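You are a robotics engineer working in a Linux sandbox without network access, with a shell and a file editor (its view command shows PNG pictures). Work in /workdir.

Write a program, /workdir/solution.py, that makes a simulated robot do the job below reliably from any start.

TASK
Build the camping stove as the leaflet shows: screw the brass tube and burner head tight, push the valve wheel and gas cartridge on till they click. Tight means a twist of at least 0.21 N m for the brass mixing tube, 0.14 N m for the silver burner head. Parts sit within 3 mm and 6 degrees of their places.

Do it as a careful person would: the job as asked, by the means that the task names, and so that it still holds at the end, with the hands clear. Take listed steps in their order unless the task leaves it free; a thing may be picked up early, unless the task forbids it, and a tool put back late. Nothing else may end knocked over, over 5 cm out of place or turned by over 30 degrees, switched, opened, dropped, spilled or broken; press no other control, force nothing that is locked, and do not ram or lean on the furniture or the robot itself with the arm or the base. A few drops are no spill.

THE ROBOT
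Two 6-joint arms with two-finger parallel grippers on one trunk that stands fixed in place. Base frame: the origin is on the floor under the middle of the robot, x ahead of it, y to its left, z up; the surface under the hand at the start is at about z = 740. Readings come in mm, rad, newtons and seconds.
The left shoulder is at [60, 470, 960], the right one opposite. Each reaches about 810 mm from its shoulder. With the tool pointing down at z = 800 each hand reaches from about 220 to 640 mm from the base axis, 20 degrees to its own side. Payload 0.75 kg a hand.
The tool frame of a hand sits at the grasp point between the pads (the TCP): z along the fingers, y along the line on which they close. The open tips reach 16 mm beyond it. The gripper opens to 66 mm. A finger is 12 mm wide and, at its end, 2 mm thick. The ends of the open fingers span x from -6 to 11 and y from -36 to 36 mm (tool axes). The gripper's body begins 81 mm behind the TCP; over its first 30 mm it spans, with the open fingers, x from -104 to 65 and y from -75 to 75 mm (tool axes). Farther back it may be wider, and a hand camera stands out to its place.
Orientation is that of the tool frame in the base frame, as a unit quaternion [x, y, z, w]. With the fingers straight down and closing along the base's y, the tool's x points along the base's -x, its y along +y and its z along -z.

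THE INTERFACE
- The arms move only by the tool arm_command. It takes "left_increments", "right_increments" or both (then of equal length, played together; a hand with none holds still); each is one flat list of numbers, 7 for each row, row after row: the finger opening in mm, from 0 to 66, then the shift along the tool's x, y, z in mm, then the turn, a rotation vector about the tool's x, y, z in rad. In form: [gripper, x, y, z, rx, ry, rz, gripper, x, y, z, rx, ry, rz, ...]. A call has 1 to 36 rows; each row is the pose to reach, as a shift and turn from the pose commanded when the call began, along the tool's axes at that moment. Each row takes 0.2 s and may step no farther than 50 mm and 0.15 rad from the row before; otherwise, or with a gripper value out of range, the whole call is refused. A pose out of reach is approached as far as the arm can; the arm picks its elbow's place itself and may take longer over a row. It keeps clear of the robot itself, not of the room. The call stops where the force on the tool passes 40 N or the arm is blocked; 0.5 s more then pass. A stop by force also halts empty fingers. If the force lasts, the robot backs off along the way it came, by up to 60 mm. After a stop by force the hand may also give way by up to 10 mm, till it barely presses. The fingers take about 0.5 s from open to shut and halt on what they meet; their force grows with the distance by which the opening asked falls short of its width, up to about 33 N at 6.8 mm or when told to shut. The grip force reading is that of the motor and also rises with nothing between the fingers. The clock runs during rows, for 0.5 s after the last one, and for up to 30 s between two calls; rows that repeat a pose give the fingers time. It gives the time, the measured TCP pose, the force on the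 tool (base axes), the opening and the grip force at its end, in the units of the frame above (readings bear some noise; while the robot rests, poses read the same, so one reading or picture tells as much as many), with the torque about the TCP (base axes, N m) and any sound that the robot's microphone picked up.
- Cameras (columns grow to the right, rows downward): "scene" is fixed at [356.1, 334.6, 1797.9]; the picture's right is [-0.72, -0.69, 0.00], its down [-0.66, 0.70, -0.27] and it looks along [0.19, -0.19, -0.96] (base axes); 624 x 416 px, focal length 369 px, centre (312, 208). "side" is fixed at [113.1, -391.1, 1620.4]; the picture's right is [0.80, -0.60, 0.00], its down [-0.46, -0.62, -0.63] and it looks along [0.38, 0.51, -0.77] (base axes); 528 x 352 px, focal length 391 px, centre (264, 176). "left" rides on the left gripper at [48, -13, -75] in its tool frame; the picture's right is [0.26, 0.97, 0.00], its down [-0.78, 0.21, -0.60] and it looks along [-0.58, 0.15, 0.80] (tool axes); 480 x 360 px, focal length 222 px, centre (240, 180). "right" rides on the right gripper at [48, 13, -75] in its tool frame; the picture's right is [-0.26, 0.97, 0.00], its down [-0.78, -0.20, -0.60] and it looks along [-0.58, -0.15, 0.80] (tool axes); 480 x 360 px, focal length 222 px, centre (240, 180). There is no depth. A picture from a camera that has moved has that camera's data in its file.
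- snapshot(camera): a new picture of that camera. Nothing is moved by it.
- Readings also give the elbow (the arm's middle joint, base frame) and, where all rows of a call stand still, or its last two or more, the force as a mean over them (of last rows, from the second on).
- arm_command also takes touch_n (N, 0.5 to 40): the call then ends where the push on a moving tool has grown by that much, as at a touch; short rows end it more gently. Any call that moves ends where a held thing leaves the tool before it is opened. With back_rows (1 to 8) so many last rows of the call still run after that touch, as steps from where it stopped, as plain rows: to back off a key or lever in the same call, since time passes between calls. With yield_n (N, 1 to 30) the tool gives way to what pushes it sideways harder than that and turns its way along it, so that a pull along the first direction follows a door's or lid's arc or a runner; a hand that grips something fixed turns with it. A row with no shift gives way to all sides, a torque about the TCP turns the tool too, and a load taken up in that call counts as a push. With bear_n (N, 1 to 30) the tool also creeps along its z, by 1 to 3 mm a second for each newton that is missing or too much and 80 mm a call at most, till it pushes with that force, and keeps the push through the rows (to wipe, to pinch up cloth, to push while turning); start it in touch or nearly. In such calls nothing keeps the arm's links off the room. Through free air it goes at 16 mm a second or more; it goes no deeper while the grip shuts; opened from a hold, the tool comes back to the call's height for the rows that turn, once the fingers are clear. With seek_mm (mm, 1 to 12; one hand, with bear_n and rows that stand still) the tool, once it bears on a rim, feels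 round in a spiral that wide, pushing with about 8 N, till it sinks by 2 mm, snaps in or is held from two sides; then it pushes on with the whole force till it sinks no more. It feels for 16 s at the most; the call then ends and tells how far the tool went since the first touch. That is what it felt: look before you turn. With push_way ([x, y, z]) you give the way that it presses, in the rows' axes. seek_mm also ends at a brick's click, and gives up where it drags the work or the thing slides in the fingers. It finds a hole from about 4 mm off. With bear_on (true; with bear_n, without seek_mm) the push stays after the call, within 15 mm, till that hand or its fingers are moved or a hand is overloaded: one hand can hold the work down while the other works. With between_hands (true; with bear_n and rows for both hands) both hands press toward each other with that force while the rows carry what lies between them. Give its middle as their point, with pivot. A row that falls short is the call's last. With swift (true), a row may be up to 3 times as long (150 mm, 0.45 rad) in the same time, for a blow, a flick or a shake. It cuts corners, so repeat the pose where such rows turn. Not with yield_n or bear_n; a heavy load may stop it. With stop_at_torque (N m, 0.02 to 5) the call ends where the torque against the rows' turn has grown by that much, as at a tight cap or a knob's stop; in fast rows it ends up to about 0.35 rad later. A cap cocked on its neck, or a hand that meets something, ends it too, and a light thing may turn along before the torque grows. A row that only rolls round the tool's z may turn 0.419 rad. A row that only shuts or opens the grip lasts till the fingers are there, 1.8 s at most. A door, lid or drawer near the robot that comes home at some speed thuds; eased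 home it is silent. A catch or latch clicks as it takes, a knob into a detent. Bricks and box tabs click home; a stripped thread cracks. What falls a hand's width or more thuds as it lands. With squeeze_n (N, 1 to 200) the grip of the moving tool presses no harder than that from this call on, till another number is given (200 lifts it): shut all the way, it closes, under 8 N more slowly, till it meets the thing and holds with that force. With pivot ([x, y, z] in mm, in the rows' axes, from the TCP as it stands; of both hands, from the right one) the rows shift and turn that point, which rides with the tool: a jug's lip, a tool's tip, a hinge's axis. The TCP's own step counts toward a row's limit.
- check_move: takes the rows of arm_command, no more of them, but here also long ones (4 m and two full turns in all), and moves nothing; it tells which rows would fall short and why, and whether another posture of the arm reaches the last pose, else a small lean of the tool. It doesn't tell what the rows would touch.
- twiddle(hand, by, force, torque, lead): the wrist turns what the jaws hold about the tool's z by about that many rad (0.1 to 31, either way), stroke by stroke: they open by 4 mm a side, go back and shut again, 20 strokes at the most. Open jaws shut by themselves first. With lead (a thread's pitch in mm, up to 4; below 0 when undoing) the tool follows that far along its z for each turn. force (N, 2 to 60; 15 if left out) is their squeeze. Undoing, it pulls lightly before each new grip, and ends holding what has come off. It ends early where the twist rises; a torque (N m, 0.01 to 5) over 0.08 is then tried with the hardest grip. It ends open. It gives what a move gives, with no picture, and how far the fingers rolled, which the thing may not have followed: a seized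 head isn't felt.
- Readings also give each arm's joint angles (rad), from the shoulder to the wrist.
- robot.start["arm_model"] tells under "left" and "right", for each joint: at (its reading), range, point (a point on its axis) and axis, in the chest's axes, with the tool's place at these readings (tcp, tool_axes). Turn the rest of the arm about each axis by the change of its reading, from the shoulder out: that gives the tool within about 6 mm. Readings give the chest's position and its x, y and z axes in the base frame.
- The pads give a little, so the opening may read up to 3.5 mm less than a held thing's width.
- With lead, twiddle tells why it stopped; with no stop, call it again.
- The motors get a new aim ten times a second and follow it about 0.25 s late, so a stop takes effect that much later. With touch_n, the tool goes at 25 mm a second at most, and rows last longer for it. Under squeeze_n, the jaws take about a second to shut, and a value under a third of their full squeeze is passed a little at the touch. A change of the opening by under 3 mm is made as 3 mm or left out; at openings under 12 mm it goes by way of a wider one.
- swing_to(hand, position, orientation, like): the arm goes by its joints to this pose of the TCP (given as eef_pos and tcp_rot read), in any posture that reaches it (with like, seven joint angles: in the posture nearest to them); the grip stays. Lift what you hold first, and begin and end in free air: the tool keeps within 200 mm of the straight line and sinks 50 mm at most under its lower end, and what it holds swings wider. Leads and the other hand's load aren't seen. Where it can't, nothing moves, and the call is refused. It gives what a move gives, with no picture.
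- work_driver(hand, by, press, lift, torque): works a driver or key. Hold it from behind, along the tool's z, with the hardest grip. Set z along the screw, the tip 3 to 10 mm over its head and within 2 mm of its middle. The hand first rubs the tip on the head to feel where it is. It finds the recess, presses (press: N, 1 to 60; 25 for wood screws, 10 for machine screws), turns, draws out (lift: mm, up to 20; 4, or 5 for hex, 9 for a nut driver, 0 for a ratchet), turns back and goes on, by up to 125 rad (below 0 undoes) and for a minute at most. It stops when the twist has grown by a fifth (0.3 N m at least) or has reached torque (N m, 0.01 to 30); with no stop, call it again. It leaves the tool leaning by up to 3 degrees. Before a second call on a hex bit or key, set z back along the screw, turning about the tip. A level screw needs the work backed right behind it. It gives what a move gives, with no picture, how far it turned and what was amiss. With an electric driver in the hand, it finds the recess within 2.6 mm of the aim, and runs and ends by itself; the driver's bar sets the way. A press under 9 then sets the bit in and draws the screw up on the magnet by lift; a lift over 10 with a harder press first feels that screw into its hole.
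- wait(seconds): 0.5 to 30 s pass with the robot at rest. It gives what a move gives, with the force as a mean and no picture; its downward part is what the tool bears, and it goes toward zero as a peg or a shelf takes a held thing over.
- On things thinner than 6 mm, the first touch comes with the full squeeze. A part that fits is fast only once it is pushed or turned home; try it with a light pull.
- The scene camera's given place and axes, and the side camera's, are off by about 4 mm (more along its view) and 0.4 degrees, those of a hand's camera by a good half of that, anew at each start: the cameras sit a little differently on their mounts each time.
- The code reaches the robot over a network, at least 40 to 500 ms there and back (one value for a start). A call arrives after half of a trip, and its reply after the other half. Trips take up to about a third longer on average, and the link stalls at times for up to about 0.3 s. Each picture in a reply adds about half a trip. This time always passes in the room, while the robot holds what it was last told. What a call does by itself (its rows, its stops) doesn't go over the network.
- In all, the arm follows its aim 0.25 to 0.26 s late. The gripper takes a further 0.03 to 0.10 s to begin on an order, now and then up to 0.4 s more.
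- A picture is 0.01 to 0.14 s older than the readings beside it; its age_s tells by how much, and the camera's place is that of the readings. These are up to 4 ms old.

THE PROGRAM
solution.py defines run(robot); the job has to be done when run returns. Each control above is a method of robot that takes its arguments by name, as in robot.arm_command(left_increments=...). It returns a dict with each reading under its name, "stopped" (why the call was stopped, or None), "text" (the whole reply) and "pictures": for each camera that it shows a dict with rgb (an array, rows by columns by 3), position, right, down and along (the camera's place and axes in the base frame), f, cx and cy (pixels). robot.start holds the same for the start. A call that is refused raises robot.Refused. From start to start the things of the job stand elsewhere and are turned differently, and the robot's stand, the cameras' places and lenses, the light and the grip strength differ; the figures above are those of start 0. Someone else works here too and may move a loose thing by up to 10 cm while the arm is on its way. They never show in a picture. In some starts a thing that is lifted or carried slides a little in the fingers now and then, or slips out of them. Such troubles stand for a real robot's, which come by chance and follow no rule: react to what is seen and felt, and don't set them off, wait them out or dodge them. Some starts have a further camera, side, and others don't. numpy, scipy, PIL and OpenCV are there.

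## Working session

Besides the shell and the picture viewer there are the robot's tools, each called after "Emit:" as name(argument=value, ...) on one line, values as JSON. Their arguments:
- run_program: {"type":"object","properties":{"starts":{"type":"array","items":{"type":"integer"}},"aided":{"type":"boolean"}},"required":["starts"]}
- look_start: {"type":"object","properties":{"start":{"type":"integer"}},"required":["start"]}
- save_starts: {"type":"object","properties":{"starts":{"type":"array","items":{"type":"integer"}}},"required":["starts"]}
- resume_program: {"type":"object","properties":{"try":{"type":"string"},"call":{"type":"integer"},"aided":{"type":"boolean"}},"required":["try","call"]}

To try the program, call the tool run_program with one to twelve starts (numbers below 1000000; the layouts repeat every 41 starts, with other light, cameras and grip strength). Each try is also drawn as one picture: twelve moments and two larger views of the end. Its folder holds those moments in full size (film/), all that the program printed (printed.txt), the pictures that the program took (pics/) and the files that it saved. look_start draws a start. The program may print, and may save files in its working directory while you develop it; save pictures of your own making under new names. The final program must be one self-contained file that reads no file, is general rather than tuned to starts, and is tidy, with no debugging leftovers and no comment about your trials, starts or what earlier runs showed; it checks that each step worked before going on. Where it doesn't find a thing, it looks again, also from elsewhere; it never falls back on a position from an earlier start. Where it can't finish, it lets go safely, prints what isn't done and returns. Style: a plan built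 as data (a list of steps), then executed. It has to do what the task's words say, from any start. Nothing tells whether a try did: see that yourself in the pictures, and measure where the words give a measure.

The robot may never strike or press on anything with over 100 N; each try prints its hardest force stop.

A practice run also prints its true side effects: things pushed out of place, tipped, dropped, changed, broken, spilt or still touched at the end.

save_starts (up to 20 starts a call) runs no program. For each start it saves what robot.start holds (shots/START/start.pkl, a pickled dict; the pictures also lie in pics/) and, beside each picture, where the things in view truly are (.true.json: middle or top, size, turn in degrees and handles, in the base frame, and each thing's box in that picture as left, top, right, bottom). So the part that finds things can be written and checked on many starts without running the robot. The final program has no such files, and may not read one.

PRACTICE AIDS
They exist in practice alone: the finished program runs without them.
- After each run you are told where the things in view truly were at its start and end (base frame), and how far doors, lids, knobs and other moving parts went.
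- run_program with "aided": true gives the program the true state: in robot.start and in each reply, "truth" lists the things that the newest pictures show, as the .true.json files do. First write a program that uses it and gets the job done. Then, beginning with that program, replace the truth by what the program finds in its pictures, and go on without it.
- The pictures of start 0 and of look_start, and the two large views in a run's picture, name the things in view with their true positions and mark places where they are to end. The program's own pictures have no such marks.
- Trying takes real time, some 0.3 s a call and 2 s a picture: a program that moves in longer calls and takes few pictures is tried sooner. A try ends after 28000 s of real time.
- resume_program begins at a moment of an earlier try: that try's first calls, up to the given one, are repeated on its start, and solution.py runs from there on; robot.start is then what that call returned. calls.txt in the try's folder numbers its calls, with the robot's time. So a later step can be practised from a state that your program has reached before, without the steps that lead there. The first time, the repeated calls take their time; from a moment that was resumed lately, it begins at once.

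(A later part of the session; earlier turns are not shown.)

```bash
cd /workdir; ls; wc -l src/*; cat mk.sh
```

```text
ba.py
ba_body.py
ba_dish.py
ba_finger.py
ba_plate.py
dev.py
dv.py
mk.sh
mock.py
mont.py
old
ortho.py
pics
runs
shots
solution.py
src
start0
summ.py
t.py
t10.py
t11.py
t12.py
t13.py
t14.py
t2.py
t3.py
t4.py
t5.py
t6.py
t7.py
t8.py
t9.py
v
  220 src/a_geom.py
  164 src/b_vis.py
   73 src/c_kin.py
  122 src/d_things.py
    6 src/e10.py
   18 src/e11.py
   15 src/e12.py
   29 src/e13.py
   54 src/e2.py
   35 src/e3.py
   31 src/e4.py
   27 src/e5.py
   41 src/e6.py
   10 src/e7.py
   11 src/e8.py
   15 src/e9.py
  227 src/e_arm.py
   41 src/explib.py
  173 src/f_bench.py
  191 src/g_grasp.py
  311 src/h_skill.py
   48 src/i_plan.py
   80 src/x_dev.py
   49 src/x_exp.py
 1991 total
#!/bin/bash
cd /workdir; cat src/a_geom.py src/b_vis.py src/c_kin.py src/d_things.py src/e_arm.py src/f_bench.py $(ls src/[g-k]_*.py 2>/dev/null) src/x_dev.py src/$1.py > solution.py; python -c "exec(open('solution.py').read())"
```

```bash
cd /workdir; cat src/a_geom.py src/b_vis.py
```

```text
import itertools
from functools import cached_property, lru_cache

import cv2
import numpy as np
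from scipy.linalg import block_diag
from scipy.spatial import ConvexHull
from scipy.spatial.transform import Rotation

# ---------------------------------------------------------------- poses (4 x 4, mm and rad)
EX, EY, EZ = np.eye(3)
DEG = np.pi / 180


def unit(v):
    return np.asarray(v, float) / np.linalg.norm(v)


def rot(v):
    """Rotation matrix of a rotation vector."""
    return cv2.Rodrigues(np.asarray(v, float))[0]


def rotvec(R):
    return Rotation.from_matrix(R[:3, :3]).as_rotvec()


def pose(p=(0, 0, 0), R=None):
    T = np.eye(4)
    T[:3, 3] = p
    if R is not None:
        T[:3, :3] = R
    return T


def shift(x=0.0, y=0.0, z=0.0):
    return pose((x, y, z))


def turn(axis, angle):
    return pose(R=rot(np.asarray(axis) * angle))


def nudge(x):
    """Pose of a shift x[:3] and a rotation vector x[3:6]."""
    return pose(x[:3], rot(x[3:6]))


def gap(A, B):
    """Shift and rotation vector that lead from A to B, in the axes of A."""
    D = inv(A) @ B
    return np.r_[D[:3, 3], rotvec(D)]


def inv(T):
    return pose(-T[:3, :3].T @ T[:3, 3], T[:3, :3].T)


def put(T, points):
    return np.asarray(points, float) @ T[:3, :3].T + T[:3, 3]


def wrap(a, period=2 * np.pi):
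    return (a + period / 2) % period - period / 2


def ring(radius, n, z=0.0, phase=0.0):
    a = phase + np.arange(n) * 2 * np.pi / n
    return np.c_[radius * np.cos(a), radius * np.sin(a), np.full(n, z)]


def oblong(x, y, z):
    """Corners of a level rectangle with half sides x and y."""
    return np.array([[x, y, z], [-x, y, z], [-x, -y, z], [x, -y, z]], float)


# ---------------------------------------------------------------- shapes
class Shape:
    """A rigid form: edges and round sides that show, and convex blocks that hide and collide."""

    def __init__(self, step=2.5):
        self.step = step
        self.edges = np.zeros((0, 2, 3))
        self.cones = []
        self.blocks = []
        self.skin = np.zeros((0, 3))

    def _points(self, points, tangents):
        self.edges = np.concatenate([self.edges, np.stack([points, tangents], 1)])
        return self

    def line(self, a, b):
        a, b = np.asarray(a, float), np.asarray(b, float)
        n = max(1, int(np.linalg.norm(b - a) / self.step + 0.137))
        t = (np.arange(n)[:, None] + 0.75) / (n + 0.5)
        return self._points(a + t * (b - a), np.tile(unit(b - a), (n, 1)))

    def loop(self, corners):
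        for a, b in zip(corners, np.roll(corners, -1, 0)):
            self.line(a, b)
        return self

    def circle(self, radius, z):
        n = max(10, int(2 * np.pi * radius / self.step + 0.137))
        return self._points(ring(radius, n, z), ring(1, n, 0, np.pi / 2))

    def block(self, *corners):
        corners = np.vstack(corners)
        hull = ConvexHull(corners)
        middle = corners.mean(0)
        radius = np.linalg.norm(corners - middle, axis=1).max()
        self.blocks.append((np.unique(hull.equations.round(4), axis=0), middle, radius))
        skin, step = [self.skin, corners], max(3.0, radius / 10)
        for face, (ends, others) in enumerate(zip(hull.simplices, hull.neighbors)):
            for k, other in enumerate(others):
                if other > face and hull.equations[face, :3] @ hull.equations[other, :3] < 0.9999:
                    a, b = corners[np.delete(ends, k)]
                    skin.append(np.linspace(a, b, int(np.linalg.norm(b - a) / step) + 2)[1:-1])
        self.skin = np.vstack(skin)
        return self

    def prism(self, top, foot, foot_edges=True):
        self.loop(top).block(top, foot)
        for a, b in zip(top, foot):
            self.line(a, b)
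        return self.loop(foot) if foot_edges else self

    def box(self, x, y, z, foot_edges=True):
        """A box between the given pairs of bounds."""
        flat = np.array([[x[1], y[1]], [x[0], y[1]], [x[0], y[0]], [x[1], y[0]]], float)
        return self.prism(np.c_[flat, [z[1]] * 4], np.c_[flat, [z[0]] * 4], foot_edges)

    def rounded_box(self, x, y, z, r):
        """A box with rounded edges, which show only where they are its outline."""
        low, high = np.array([x, y, z], float).T + [[r], [-r]]
        inner = np.array([[a, b, c] for a in (low[0], high[0]) for b in (low[1], high[1]) for c in (low[2], high[2])])
        for i, j in [(i, i + k) for k in (1, 2, 4) for i in range(8) if not i & k]:
            self.cones.append((inner[i], r, inner[j], r))
        return self.block(*[inner + r * np.sign(inner - inner.mean(0)) * d for d in np.eye(3)])

    def cone(self, r0, z0, r1, z1, rims=(True, True), solid=True):
        """A round piece about z, with its two rims as edges."""
        self.cones.append((np.array([0, 0, z0], float), r0, np.array([0, 0, z1], float), r1))
        for r, z, shown in ((r0, z0, rims[0]), (r1, z1, rims[1])):
            if shown:
                self.circle(r, z)
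        n = 16 if max(r0, r1) < 25 else 32
        return self.block(ring(r0, n, z0), ring(r1, n, z1)) if solid else self

    def add(self, other, T=np.eye(4), edges=True):
        R = T[:3, :3]
        if edges:
            self._points(put(T, other.edges[:, 0]), other.edges[:, 1] @ R.T)
            self.cones += [(put(T, a), ra, put(T, b), rb) for a, ra, b, rb in other.cones]
        for planes, middle, radius in other.blocks:
            n = planes[:, :3] @ R.T
            self.blocks.append((np.c_[n, planes[:, 3] - n @ T[:3, 3]], put(T, middle), radius))
        self.skin = np.vstack([self.skin, put(T, other.skin)])
        return self

    def outline(self, eye):
        """Edge points and tangents, with the outlines of the round sides as seen from eye."""
        extra = Shape(self.step)
        for a, ra, b, rb in self.cones:
            height = np.linalg.norm(b - a)
            axis = (b - a) / height
            along = (eye - a) @ axis
            out = eye - a - along * axis
            c = (ra + (rb - ra) * along / height) / max(np.linalg.norm(out), 1e-6)
            if abs(c) < 0.98:
                for sign in (1, -1):
                    d = c * unit(out) + sign * np.sqrt(1 - c * c) * np.cross(axis, unit(out))
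                    extra.line(a + ra * d, b + rb * d)
        both = np.concatenate([self.edges, extra.edges])
        return both[:, 0], both[:, 1]

    def hides(self, eye, points, grow=-0.15):
        """Which of the points lie behind or in a block, grown by so many mm, as seen from eye."""
        hidden = np.zeros(len(points), bool)
        rays = points - eye
        lengths = np.linalg.norm(rays, axis=1)
        for planes, middle, radius in self.blocks:
            radius += 2 * abs(grow)
            along = rays @ (middle - eye) / lengths
            near = np.flatnonzero(~hidden & ((middle - eye) @ (middle - eye) - along ** 2 < radius ** 2))
            if not len(near):
                continue
            start = planes[:, :3] @ eye + planes[:, 3] - grow
            slope = rays[near] @ planes[:, :3].T
            slope[np.abs(slope) < 1e-9] = 1e-9
            t = -start / slope
            enter = np.where(slope < 0, t, 0).max(1).clip(0)
            hidden[near] = enter < np.where(slope > 0, t, 1).min(1).clip(None, 1)
        return hidden

    def distance(self, points, limit):
        """How far the nearest of the points is from the blocks, up to limit; negative inside."""
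        for planes, middle, radius in self.blocks:
            near = points[((points - middle) ** 2).sum(1) < (radius + max(limit, 0)) ** 2]
            if len(near):
                limit = min(limit, (near @ planes[:, :3].T + planes[:, 3]).max(1).min())
        return limit

    @cached_property
    def ball(self):
        """Middle and radius of a sphere round the blocks."""
        middle = (self.skin.min(0) + self.skin.max(0)) / 2
        return middle, np.linalg.norm(self.skin - middle, axis=1).max()


def apart(a, A, b, B, limit):
    """The distance between the shapes a and b in the poses A and B, up to limit."""
    if np.linalg.norm(put(A, a.ball[0]) - put(B, b.ball[0])) > a.ball[1] + b.ball[1] + limit:
        return limit
    for one, other, T in ((a, b, inv(B) @ A), (b, a, inv(A) @ B)):
        points = put(T, one.skin)
        points = points[((points - other.ball[0]) ** 2).sum(1) < (other.ball[1] + max(limit, 0)) ** 2]
        if len(points):
            limit = other.distance(points, limit)
    return limit


# ---------------------------------------------------------------- pictures
class Picture:
    """A camera picture with the means to find edges in it. Camera axes: right, down, along."""

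    def __init__(self, shot):
        self.rgb = np.asarray(shot["rgb"])[..., :3]
        self.f = float(shot["f"])
        self.centre = np.array([shot["cx"] - 0.5, shot["cy"] - 0.5])
        axes = np.array([shot["right"], shot["down"], shot["along"]], float).T
        self.given = pose(shot["position"], Rotation.from_matrix(axes).as_matrix())
        self.size = np.array(self.rgb.shape[1::-1])
        self.smooth = cv2.GaussianBlur(self.rgb.astype(np.float32), (0, 0), 0.6)
        grey = self.rgb.mean(2).astype(np.float32)
        self.grain = float(np.median(np.abs(cv2.Laplacian(grey, cv2.CV_32F)))) / 3
        self._maps = {}

    def project(self, points):
        return self.centre + self.f * points[..., :2] / np.maximum(points[..., 2:], 1.0)

    def ray(self, pixel):
        return np.r_[(np.asarray(pixel) - self.centre) / self.f, 1.0]

    def sample(self, pixels, image=None):
        pixels = pixels.astype(np.float32)
        image = self.smooth if image is None else image
        return cv2.remap(image, pixels[..., 0], pixels[..., 1], cv2.INTER_LINEAR,
                         borderMode=cv2.BORDER_REPLICATE)

    def faint(self, brightness):
        """The change per pixel that is half way to a clear edge."""
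        return 1.0 + 0.7 * self.grain + 0.035 * brightness

    def edge_maps(self, blur):
        """Edge evidence for 8 directions of the edge's normal, spread over blur pixels."""
        if blur not in self._maps:
            gx, gy = (cv2.Sobel(self.smooth, cv2.CV_32F, dx, 1 - dx) / 8 for dx in (1, 0))
            xx, xy, yy = (gx * gx).mean(2), (gx * gy).mean(2), (gy * gy).mean(2)
            angle = 0.5 * np.arctan2(2 * xy, xx - yy)
            power = xx + yy
            power /= power + (1.5 * self.faint(self.smooth.mean(2))) ** 2
            maps = []
            for k in range(8):
                m = (power * np.cos(angle - k * np.pi / 8) ** 8).astype(np.float32)
                m = cv2.GaussianBlur(m, (0, 0), blur) - cv2.GaussianBlur(m, (0, 0), 3 * blur + 3)
                maps.append(m)
            self._maps[blur] = np.array(maps)
        return self._maps[blur]

    def edges_across(self, pixels, normals, reach):
        """Offsets and strengths (0 to 1) of the edges along each normal; strength 0 where none."""
        offsets = np.arange(-reach - 1, reach + 1.01, 0.5)
        tangents = normals[:, ::-1] * [1, -1]
        base = pixels[:, None] + offsets[:, None] * normals[:, None]
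        profile = sum(self.sample(base + t * tangents[:, None]) for t in (-1.6, -0.8, 0, 0.8, 1.6)) / 5
        change = np.sqrt(((profile[:, 2:] - profile[:, :-2]) ** 2).mean(2))
        a, b, c = change[:, :-2], change[:, 1:-1], change[:, 2:]
        peak = (b > a) & (b >= c)
        where = offsets[2:-2] + 0.25 * (c - a) / np.maximum(2 * b - a - c, 1e-6) * peak
        strength = b ** 2 / (b ** 2 + self.faint(profile[:, 2:-2].mean(2)) ** 2)
        nearby = cv2.dilate(b, np.ones((1, 11), np.uint8))
        return where, strength * peak * (b / np.maximum(nearby, 1e-6))


class Fit:
    """Fits a shape to the edges in a picture.

    The shape's pose in the camera is T @ nudge(x), where x is expected near zero with the
    covariance prior. screens lists what may hide it, as (shape, pose in the camera, margin).
    """

    def __init__(self, picture, shape, T, prior, screens=()):
        self.picture, self.shape, self.start, self.screens = picture, shape, T, screens
        self.prior = self.cov = prior
        self.stiffness = np.linalg.inv(prior)
        self.x = np.zeros(6)
        self.support, self.count = 0.0, 0

    @property
    def T(self):
        return self.start @ nudge(self.x)

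    @property
    def surprise(self):
        """How many standard deviations the result lies from what was expected."""
        return np.sqrt(self.x @ self.stiffness @ self.x)

    def visible(self):
        """The edge points in view, with their tangents."""
        picture, T = self.picture, self.T
        eye = inv(T)[:3, 3]
        points, tangents = self.shape.outline(eye)
        local = put(T, points)
        pixels = picture.project(local)
        keep = (local[:, 2] > 25) & (pixels > 4).all(1) & (pixels < picture.size - 5).all(1)
        keep &= np.abs((tangents @ T[:3, :3].T * local).sum(1)) < 0.97 * np.linalg.norm(local, axis=1)
        # Far edges are thinned to about one point in two pixels.
        density = np.minimum(1, self.shape.step * picture.f / local[keep, 2] / 2)
        keep[keep] = np.diff(np.floor(np.r_[0, np.cumsum(density)])) > 0
        keep[keep] = ~self.shape.hides(eye, points[keep])
        for other, S, margin in self.screens:
            back = inv(S)
            keep[keep] = ~other.hides(back[:3, 3], put(back, local[keep]), margin)
        self.count = int(keep.sum())
        return points[keep], tangents[keep]

    def linear(self, points, tangents):
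        """The points' pixels, the normals of their edges, and how the pixels move with x."""
        project, T = self.picture.project, self.T
        pixels = project(put(T, points))
        along = project(put(T, points + 0.01 * tangents)) - pixels
        normals = along[:, ::-1] * [1, -1] / np.maximum(np.linalg.norm(along, axis=1)[:, None], 1e-9)
        slopes = [project(put(self.start @ nudge(self.x + d), points)) - pixels for d in 1e-5 * np.eye(6)]
        return pixels, normals, np.stack(slopes, -1) / 1e-5

    def search(self, tries=600):
        """Random search over the prior, from coarse to fine, for the most edge evidence."""
        rng = np.random.default_rng(1)
        spread, size = self.prior, self.picture.size
        for blur in (10, 6, 3, 1.5):
            pixels, normals, slopes = self.linear(*self.visible())
            if self.count < 8:
                break
            if np.median(np.einsum("nij,jk,nik->n", slopes, self.prior, slopes)) < (0.7 * blur) ** 2:
                continue
            pick = rng.permutation(len(pixels))[:300]
            bins = np.round(np.arctan2(normals[pick, 1], normals[pick, 0]) * 8 / np.pi).astype(int) % 8
            origin = self.x
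            for _ in range(4):
                trial = rng.multivariate_normal(self.x, spread, tries, method="eigh")
                trial[0] = self.x
                at = np.rint(pixels[pick, :, None] + slopes[pick] @ (trial - origin).T).astype(int)
                u, v = at[:, 0].clip(0, size[0] - 1), at[:, 1].clip(0, size[1] - 1)
                score = self.picture.edge_maps(blur)[bins[:, None], v, u].sum(0) * blur / 2
                score -= 0.02 * np.einsum("ni,ij,nj->n", trial, self.stiffness, trial)
                best = trial[np.argsort(-score)[:tries // 16]]
                self.x = best[0]
                away = best - self.x
                spread = 0.8 * away.T @ away / len(best) + 0.2 * spread
            spread = spread + 0.01 * self.prior
        return self

    def refine(self, widths=(2, 1.4, 1, 0.7, 0.7)):
        """Robust least squares on the nearest edges, in ever narrower bands."""
        for n, width in enumerate(widths):
            if n % 2 == 0:
                seen = self.visible()
            if self.count < 8:
                self.x, self.cov, self.support = np.zeros(6), self.prior, 0.0
                break
            pixels, normals, slopes = self.linear(*seen)
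            where, strength = self.picture.edges_across(pixels, normals, np.ceil(2.5 * width + 1))
            J, step = np.einsum("ni,nij->nj", normals, slopes), np.zeros(6)
            for _ in range(4):
                like = (strength * np.exp(-0.5 * ((where - (J @ step)[:, None]) / width) ** 2)) ** 2
                total = like.sum(1) + 1e-9
                share = total / (total + 0.1)
                weight = share * 0.3 / width ** 2
                self.cov = np.linalg.inv(self.stiffness + J.T @ (weight[:, None] * J))
                step = self.cov @ (J.T @ (weight * (like * where).sum(1) / total) - self.stiffness @ self.x)
            self.x = self.x + step
            self.support = share.mean()
        return self
```

```bash
cd /workdir; cat src/c_kin.py src/d_things.py src/e_arm.py
```

```text
# ---------------------------------------------------------------- kinematics
class Chain:
    """One arm: waist, shoulder, elbow, forearm roll, wrist bend, wrist roll."""

    USED = [0, 1, 3, 4, 5, 6]
    CRANK = 0.196  # the upper arm leans forward by this at a reading of zero

    def __init__(self, start, side):
        model = start["arm_model"][side]
        points = np.array(model["point"])
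        self.shoulder = np.array(start["chest position"]).round() + points[1]
        self.upper = np.linalg.norm(points[3] - points[1])
        self.fore = np.linalg.norm(points[5] - points[3])
        self.hand = np.linalg.norm(model["tcp"] - points[5])
        mirror = np.sign(model["axis"][0][2])
        self.signs = np.array([mirror, 1, 1, mirror, 1, mirror])
        self.low, self.high = np.array(model["range"])[self.USED].T

    def frames(self, q):
        """The frames of the six joints (each turned by its joint) and of the tool."""
        a = q * self.signs
        steps = [(self.shoulder, EZ), ((0, 0, 0), EY),
                 (self.upper * np.array([np.sin(self.CRANK), 0, np.cos(self.CRANK)]), EY),
                 ((0, 0, self.fore), EZ), ((0, 0, 0), EY), ((0, 0, 0), EZ)]
        T, out = np.eye(4), []
        for (offset, axis), angle in zip(steps, a):
            T = T @ pose(offset, rot(axis * angle))
            out.append(T)
        return out + [T @ shift(z=self.hand)]

    def tool(self, q):
        return self.frames(q)[-1]

    def jacobian(self, q):
        """Shift of the TCP and turn of the tool (base axes) for each joint."""
        frames = self.frames(q)
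        axes = np.array([F[:3, k] * s for F, k, s in zip(frames, (2, 1, 1, 2, 1, 2), self.signs)])
        levers = frames[-1][:3, 3] - np.array([F[:3, 3] for F in frames[:6]])
        return np.vstack([np.cross(axes, levers).T, axes.T])

    def torques(self, q):
        """The torques of the arm's own weight on shoulder and elbow (N m)."""
        frames = self.frames(q)
        reach = np.array([(put(frames[k], (0, 0, z)) - self.shoulder) @ frames[0][:3, 0]
                          for k, z in ((1, 150), (2, 100), (5, 70), (2, 0))])
        return 0.0095 * np.array([reach[:3].sum(), reach[1:3].sum() - 2 * reach[3]])

    def stretch(self, T):
        """Distance from the shoulder to the wrist."""
        return np.linalg.norm(T[:3, 3] - self.hand * T[:3, 2] - self.shoulder)

    def easy(self, q):
        """Whether a posture keeps well off the joints' ends and off the arm's singular postures."""
        inside = (q > self.low + 0.06).all() and (q < self.high - 0.06).all()
        return inside and q[4] > 0.12 and q[2] > 0.4 and np.linalg.norm((self.frames(q)[4][:3, 3] - self.shoulder)[:2]) > 200

    def solve(self, T, near=None):
        """Joint angles for a tool pose, elbow up; a pose too far away gives a straight arm."""
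        w = T[:3, 3] - self.hand * T[:3, 2] - self.shoulder
        d = np.linalg.norm(w)
        bend = np.arccos(np.clip((d * d - self.upper ** 2 - self.fore ** 2) / (2 * self.upper * self.fore), -1, 1))
        lean = np.arccos(w[2] / d) - np.arctan2(self.fore * np.sin(bend), self.upper + self.fore * np.cos(bend))
        waist = np.arctan2(w[1], w[0])
        M = (rot(EZ * waist) @ rot(EY * (lean + bend))).T @ T[:3, :3]
        wrist = [np.arctan2(M[1, 2], M[0, 2]), np.arccos(np.clip(M[2, 2], -1, 1)), np.arctan2(M[2, 1], -M[2, 0])]
        q = np.r_[waist, lean - self.CRANK, bend + self.CRANK, wrist] * self.signs
        if near is not None:
            if abs(wrap(q[3] - near[3])) > np.pi / 2:
                q[3:] = q[3] + np.pi, -q[4], q[5] + np.pi
            q = near + wrap(q - near)
        return q


# ---------------------------------------------------------------- the things (mm)
# The board's frame has its origin on the board under the stove's boss; the racks lie toward +y.
def spun(*profile, rims=None, step=1.5):
    """A round shape from (radius, height) pairs; rims tells which of them show as edges."""
    shape = Shape(step)
    rims = rims or [1] * len(profile)
    for k, ((r0, z0), (r1, z1)) in enumerate(zip(profile, profile[1:])):
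        if z1 > z0:
            shape.cone(r0, z0, r1, z1, (False, False))
    for (r, z), shown in zip(profile, rims):
        if shown:
            shape.circle(r, z)
    return shape


def plate(outline, half, pieces):
    """A flat part in the x-z plane, made of convex pieces of its outline."""
    shape = Shape(2.0)
    front, back = (np.insert(np.array(outline, float), 1, y, axis=1) for y in (half, -half))
    for piece in pieces:
        shape.block(front[piece], back[piece])
    for a, b in zip(front, back):
        shape.line(a, b)
    return shape.loop(front).loop(back)


def socket(T, half, mouth, floor):
    """A socket of the dish, whose mouth has the pose T."""
    top = put(T, oblong(*half, 0))
    foot = top - np.outer((top[:, 2] - floor) / T[2, 2], T[:3, 2])
    return Shape(2.0).prism(top, foot).loop(put(T, oblong(*mouth, 0)))


PETAL_RACKS = [shift(50, 125 + 40 * k) for k in range(6)]
ARM_RACKS = [shift(-95, 190 + 50 * k) for k in range(3)]
PETAL_MOUTHS = [turn(EZ, (30 + 60 * k) * DEG) @ shift(53.45, 0, 13.9) @ turn(EY, 17 * DEG) @ turn(EZ, np.pi / 2)
                for k in range(6)]
ARM_MOUTHS = [turn(EZ, 120 * k * DEG) @ shift(39.6, 0, 14.55) for k in range(3)]


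def racks_shape():
    """What is fixed on the board: the stove's nest, the cartridge's rails and the racks."""
    shape = Shape(2.5)
    shape.loop(oblong(66.7, 66.7, 12.45)).loop(oblong(66.7, 66.7, 0)).loop(oblong(56.5, 56.5, 12.45))
    wall = Shape().block(*[oblong(66.7, 5.1, z) + [0, 61.6, 0] for z in (0, 12.45)])
    for k in range(4):
        shape.add(wall, turn(EZ, k * np.pi / 2))
    for x in (93, 137):
        shape.block(*[oblong(3, 55.5, z) + [x, -245, 0] for z in (0, 6)])
    for racks, x, y, z in ((PETAL_RACKS, 14.56, 6.44, 10.36), (ARM_RACKS, 13.66, 7.0, 11.3)):
        for T in racks:
            shape.add(Shape().box((-x, x), (-y, y), (0, z)), T)
    return shape


def body_shape():
    shape = Shape(2.5).rounded_box((-54, 54), (-54, 54), (0, 38.44), 3.85)
    shape.prism(ring(19.26, 3, 49.2, np.pi / 2), ring(19.26, 3, 38.44, np.pi / 2))
    shape.add(spun((3.67, 49.2), (3.67, 62.7)))
    shape.rounded_box((-13.7, 13.7), (-70, -51), (17.5, 37.1), 1.2)
    shape.rounded_box((-16.8, 16.8), (-107.7, -67.4), (15.6, 52.4), 1.2)
    shape.add(spun((2.9, 52.4), (2.9, 62.5)), shift(y=-94.1))
    return shape.add(spun((22.2, 107.7), (22.2, 120.9), step=2.5), shift(z=33.3) @ turn(EX, np.pi / 2))


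def dish_shape():
    """+x points to a corner of the three-cornered hole."""
    shape = spun((64, 0), (64, 3.53), (27.07, 3.53), (27.07, 12), step=2.0).loop(ring(22.7, 3, 12))
    for T in ARM_MOUTHS:
        shape.add(socket(T, (11.9, 4.88), (9.9, 2.87), 3.53))
    for T in PETAL_MOUTHS:
        shape.add(socket(T, (12.45, 4.38), (10.54, 2.33), 3.53))
    return shape


def petal_shape():
    half = [(9, 0), (9, 11.94), (19.93, 11.94), (29.52, 39.8), (21.93, 53.58), (14.65, 58.08)]
    return plate(half + [(-x, z) for x, z in half[::-1]], 1.0, [[0, 1, 10, 11], list(range(2, 10))])


def pot_arm_shape():
    """+x points to the long end."""
    outline = [(-7.93, 0), (7.93, 0), (7.93, 54.6), (33.9, 60.5), (33.9, 68.4), (-12.9, 68.4),
               (-12.9, 54.6), (-7.93, 54.6)]
    return plate(outline, 1.5, [[0, 1, 2, 7], [2, 3, 4, 5, 6]])


RACKS, BODY, DISH, PETAL, POT_ARM = racks_shape(), body_shape(), dish_shape(), petal_shape(), pot_arm_shape()
BOARD = Shape(2.5).add(Shape(6).box((-165, 165), (-500, 380), (-15, 0), False)).add(RACKS)
TUBE = spun((16, 0), (16, 2.66), (9.8, 2.66), (9.8, 26), (5.4, 26), (5.4, 35))
HEAD = spun((21.1, 0.3), (21.1, 10.8), (12, 13.3), rims=[1, 1, 0])
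WHEEL = spun((12.5, 0), (12.5, 14.45), (10.7, 16.85))
CARTRIDGE = spun((16.6, 0), (16.6, 8.6), (26, 13.6), (32, 20.6), (32.5, 29.6), (32.5, 184.6),
                 rims=[1, 1, 0, 0, 1, 1], step=3.0)
TABLE = Shape().block(*[oblong(500, 900, z) for z in (-15, -60)])
LEAFLET = Shape().block(oblong(100, 330, -15) + [275, 0, 0], oblong(50, 330, 280) + [345, 0, 0])


@lru_cache(None)
def finger_shape(opening):
    """Both fingers, in the tool's frame."""
    shape = Shape()
    tip = [(x, y, 17) for x in (-2.5, 9) for y in (0, 2)]
    root = [(-26, 5, -48), (18, 4, -35), (-22, 25, -38), (16, 25, -36), (-26, 25, -75), (20, 25, -75), (-26, 6, -75)]
    knuckle = [(x, y, z) for x, z in ((16, -33), (27, -44), (27, -60), (16, -75)) for y in (4, 25)]
    for side in (1, -1):
        for corners in (tip + root, knuckle):
            shape.block((np.array(corners) + [0, opening / 2, 0]) * [1, side, 1])
    return shape


@lru_cache(None)
def hand_shape(opening, margin=0):
    """The fingers with the rail, motors and cameras behind them, the latter grown by a margin."""
    shape = Shape().add(finger_shape(opening))
    for xs, y, zs in (((-26, 18), 76, (-72, -100)), ((-42, 24), 26, (-100, -215)),
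                      ((-107, -40), 25, (-95, -140)), ((18, 65), 27, (-69, -96))):
        xs, zs = np.add(xs, (-margin, margin)), np.add(zs, (margin, -margin))
        shape.block([(x, side * (y + margin), z) for x in xs for side in (1, -1) for z in zs])
    return shape


# ---------------------------------------------------------------- one arm
class Trouble(Exception):
    """Something went wrong that calls for another attempt."""


class Stopped(Trouble):
    """A move was cut short."""


class Arm:
    """An arm that learns how its readings err and how far its joints lag behind their commands.

    error holds the joints' offsets (6), their give under the arm's weight (2), the shift of the
    board (3), the camera's seat (6), and what is left in the present posture (6).
    """

    LASTING = np.r_[[0.015, 0.02, 0.02, 0.03, 0.035, 0.03], 0.002, 0.004, 8, 8, 6, 1.3, 1.0, 2.5, [0.003] * 3]
    PASSING = np.r_[[0.35] * 3, [0.002] * 3]
    BANDS = np.array([2.7, 14, 5.5, 2.5, 4.5, 3.5]) * 1e-3  # friction holds a joint within these
    SCATTER = np.array([1.1, 1.8, 2.3, 2.2, 3.2, 2.0]) * 1e-3  # and this is how evenly it lands
    STIFFNESS = np.array([80, 265, 227, 10, 37, 10.4])  # N m for each rad by which a joint is held back

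    def __init__(self, robot, side):
        self.robot, self.side, self.reply = robot, side, robot.start
        self.chain = Chain(robot.start, side)
        self.aim = self.q = self.read()
        self.mount = inv(self.chain.tool(self.q)) @ Picture(robot.start["pictures"][side]).given
        self.board = np.eye(4)
        self.opening = 66.0
        self.held, self.least_gap = None, 0.0
        self.heard = ""
        self.error = np.zeros(23)
        self.cov = np.diag(np.r_[self.LASTING, self.PASSING] ** 2)
        self.lag = np.c_[np.zeros(6), self.BANDS]
        self.lag_cov = np.array([np.diag([0.007, 0.25 * band]) ** 2 for band in self.BANDS])
        self.way = np.zeros(6)

    def reading(self, name):
        return np.array(self.reply[f"{self.side}_{name}"])

    @property
    def gap(self):
        return float(self.reading("finger_gap"))

    def read(self):
        """The joint angles, refined by the more finely given position."""
        q = self.reading("joint angles")[Chain.USED]
        J, miss = self.chain.jacobian(q)[:3], self.reading("eef_pos") - self.chain.tool(q)[:3, 3]
        return q + J.T @ np.linalg.solve(J @ J.T + 1e4 * np.eye(3), miss)

    # Where the hand truly is, in the board's frame.
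    def offsets(self, q, error):
        return error[:6] + np.r_[0, error[6:8] * self.chain.torques(q), 0, 0, 0]

    def tool(self, q=None, error=None):
        q, error = self.q if q is None else q, self.error if error is None else error
        T = self.chain.tool(q + self.offsets(q, error))
        return inv(self.board) @ shift(*error[8:11]) @ T @ nudge(error[17:])

    def seat(self, error=None):
        return self.mount @ nudge((self.error if error is None else error)[11:17])

    def camera(self, error=None):
        return self.tool(error=error) @ self.seat(error)

    def solve(self, T, near=None):
        """The readings at which the tool has the pose T, or None where the arm can't take it."""
        goal = shift(*-self.error[8:11]) @ self.board @ T @ inv(nudge(self.error[17:]))
        if self.chain.stretch(goal) > 603:
            return None
        q = self.chain.solve(goal, near)
        q = q - self.offsets(q, self.error)
        inside = (q > self.chain.low + 0.04).all() and (q < self.chain.high - 0.04).all()
        return q if inside and abs(q[4]) > 0.12 else None

    def expect(self):
        """How the board, as the camera sees it, shifts with the errors."""
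        here = self.camera()
        steps = 1e-5 * np.eye(23)
        return np.array([gap(inv(here), inv(self.camera(self.error + d))) for d in steps]).T / 1e-5

    def learn(self, fit, J):
        gain = self.cov @ J.T @ fit.stiffness
        self.error = self.error + gain @ fit.x
        self.cov = self.cov - gain @ (fit.prior - fit.cov) @ gain.T

    def unsettle(self, distance):
        """Allows for the board having slid and turned by about so many mm."""
        self.cov[[0, 8, 9], [0, 8, 9]] += (distance * np.array([0.002, 1.2, 1.2])) ** 2

    # Moving.
    def note(self, reply):
        """Takes in new readings."""
        self.reply, before = reply, self.q
        self.q = self.read()
        self.heard += str(reply.get("heard") or "")
        keep = np.r_[np.ones(17), np.full(6, np.exp(-np.abs(self.q - before).sum()))]
        self.error = self.error * keep
        self.cov = self.cov * np.outer(keep, keep) + np.diag((1 - keep ** 2) * np.r_[self.LASTING, self.PASSING] ** 2)

    def send(self, aims):
        """Commands these joint angles, one row each."""
        for first in range(0, len(aims), 30):
            part, origin = aims[first:first + 30], self.chain.tool(self.aim)
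            rows = [float(v) for q in part for v in (self.opening, *gap(origin, self.chain.tool(q)))]
            self.note(self.robot.arm_command(**{f"{self.side}_increments": rows}))
            self.aim = part[-1]
            stopped, short = self.reply["stopped"], "out of reach" in self.reply["text"]
            if stopped or short:
                self.aim = self.q if stopped else self.q + self.lag[:, 0] + self.way * self.lag[:, 1]
                self.way = np.zeros(6)
                self.lag_cov[:, 0, 0] += 0.005 ** 2
            if self.held and (self.gap < self.least_gap or "left the tool" in str(stopped)):
                thing, self.held = self.held, None
                thing.lose()
                raise Trouble(f"the {thing.name} slipped out of the {self.side} hand")
            if stopped or short:
                raise Stopped(f"the {self.side} hand was stopped: {stopped or 'out of reach'}")

    def follow(self, path, pace=1.0, free=True):
        """Goes through these readings. Each joint's command leads by the lag that is expected."""
        path = np.array([self.q, *path])
        poses = [self.chain.tool(q) for q in path]
        steps = np.array([gap(A, B) for A, B in zip(poses, poses[1:])])
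        reach = np.abs(np.diff(path, axis=0))
        cost = np.maximum(np.linalg.norm(steps[:, :3], axis=1) / 30, np.linalg.norm(steps[:, 3:], axis=1) / 0.11)
        cost = np.maximum(cost, np.maximum(reach[:, :3].sum(1) / 0.07, reach[:, 3:].sum(1) / 0.13))
        clock = np.r_[0, np.cumsum(cost / pace)]
        ticks = [clock[-1]]
        for step in np.minimum(1, 0.2 * 1.6 ** np.minimum(np.arange(999), 9)):
            if ticks[0] - step <= 0:
                break
            ticks.insert(0, ticks[0] - step)
        aims, aim, at, moved = [], self.aim, self.q, np.zeros(6, bool)
        for t in ticks:
            q = np.array([np.interp(t, clock, column) for column in path.T])
            go = np.abs(q - at) > 0.0008
            go |= moved & ((q - at) * self.way > 0)
            self.way = np.where(go, np.sign(q - at), self.way)
            new = np.where(go, q + self.lag[:, 0] + self.way * self.lag[:, 1], aim)
            aims += self.between(aim, new)
            aim, at, moved = new, np.where(go, q, at), moved | go
        travel = reach.sum(0)
        self.send(aims + [aim])
        if free:
            for j in np.flatnonzero(moved):
                h, P = np.array([1, self.way[j]]), self.lag_cov[j]
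                P += np.diag([0.003 ** 2 * min(travel.sum(), 2) + 0.0004 ** 2, (0.03 * self.BANDS[j]) ** 2])
                gain = P @ h / (h @ P @ h + (self.SCATTER[j] + 0.01 * min(travel[j], 0.1)) ** 2)
                self.lag[j] += gain * (aim[j] - self.q[j] - h @ self.lag[j])
                P -= np.outer(gain, h @ P)

    def between(self, a, b):
        """Rows from a to b that are short enough."""
        step = gap(self.chain.tool(a), self.chain.tool(b))
        n = int(max(np.linalg.norm(step[:3]) / 47, np.linalg.norm(step[3:]) / 0.14)) + 1
        return [a + (b - a) * (k + 1) / n for k in range(n)]

    def line(self, T, start=None):
        """The readings along a straight way of the tool to T, and whether the arm gets all the way."""
        q = self.q if start is None else start
        A = self.tool(q)
        step = gap(A, T)
        n = int(max(np.linalg.norm(step[:3]) / 8, np.linalg.norm(step[3:]) / 0.05)) + 1
        path = []
        for k in range(n):
            q = self.solve(A @ nudge(step * (k + 1) / n), q)
            if q is None:
                break
            path.append(q)
        return path, len(path) == n

    def glide(self, T, partly=False, **options):
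        """Moves the tool straight to T, or, if partly will do, as far as it gets."""
        path, whole = self.line(T)
        if not (whole or partly):
            raise Trouble(f"the {self.side} hand can't reach that far")
        if path:
            self.follow(path, **options)

    def relax(self):
        """Commands the posture that the arm has come to, so that it no longer presses."""
        aim = self.q + self.lag[:, 0]
        self.send(list(np.linspace(self.aim, aim, int(np.abs(aim - self.aim).max() / 0.03) + 2)[1:]))
        self.way = np.zeros(6)

    def bear(self, q, force, point):
        """Commands the joints so far beyond the posture q that a point of the tool exerts this force."""
        J, lever = self.chain.jacobian(q), self.chain.tool(q)[:3, :3] @ point
        give = (J[:3].T @ force + J[3:].T @ np.cross(lever, force)) / 1000 / self.STIFFNESS
        aim = q + self.lag[:, 0] + give + give.clip(-self.lag[:, 1], self.lag[:, 1])
        rows = max(3, int(np.abs(aim - self.aim).max() / 0.015))
        self.send([*np.linspace(self.aim, aim, rows + 1)[1:], aim, aim])

    def trim(self, goal, lead, slack):
        """The readings that best bring the frame lead (in the tool) to goal, and the present misfit.

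        Each joint that moves adds its scatter, so only those are used that are worth it.
        """
        here = self.tool() @ lead
        miss = gap(here, goal) / slack
        J = np.array([gap(here, self.tool(self.q + d) @ lead) / slack for d in 1e-5 * np.eye(6)]).T / 1e-5
        noise = (J ** 2).sum(0) * self.SCATTER ** 2
        best = miss @ miss, np.zeros(6)
        for used in itertools.product((0, 1), repeat=6):
            A = J * used
            step = np.linalg.solve(A.T @ A + np.eye(6) / 0.05 ** 2, A.T @ miss)
            cost = ((miss - J @ step) ** 2).sum() + 0.6 * noise @ used
            best = min(best, (cost, step), key=lambda pair: pair[0])
        return self.q + best[1], miss @ miss

    def settle(self, goal, lead=np.eye(4), slack=(0.7, 0.7, 0.9), tries=3):
        """Corrects the posture till the frame lead is about within slack (mm, its own axes) of goal."""
        for _ in range(tries):
            q, misfit = self.trim(goal, lead, np.r_[slack, [0.015] * 3])
            if misfit < 2 or np.abs(q - self.q).max() < 0.0008:
                break
            self.follow([q])
        if np.linalg.norm(gap(self.tool() @ lead, goal)[:3]) > 5:
            raise Trouble(f"the {self.side} hand doesn't get to where it should")

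    def grip(self, opening):
        """Opens or shuts the fingers."""
        self.opening = float(opening)
        self.send([self.aim] * 4)
```

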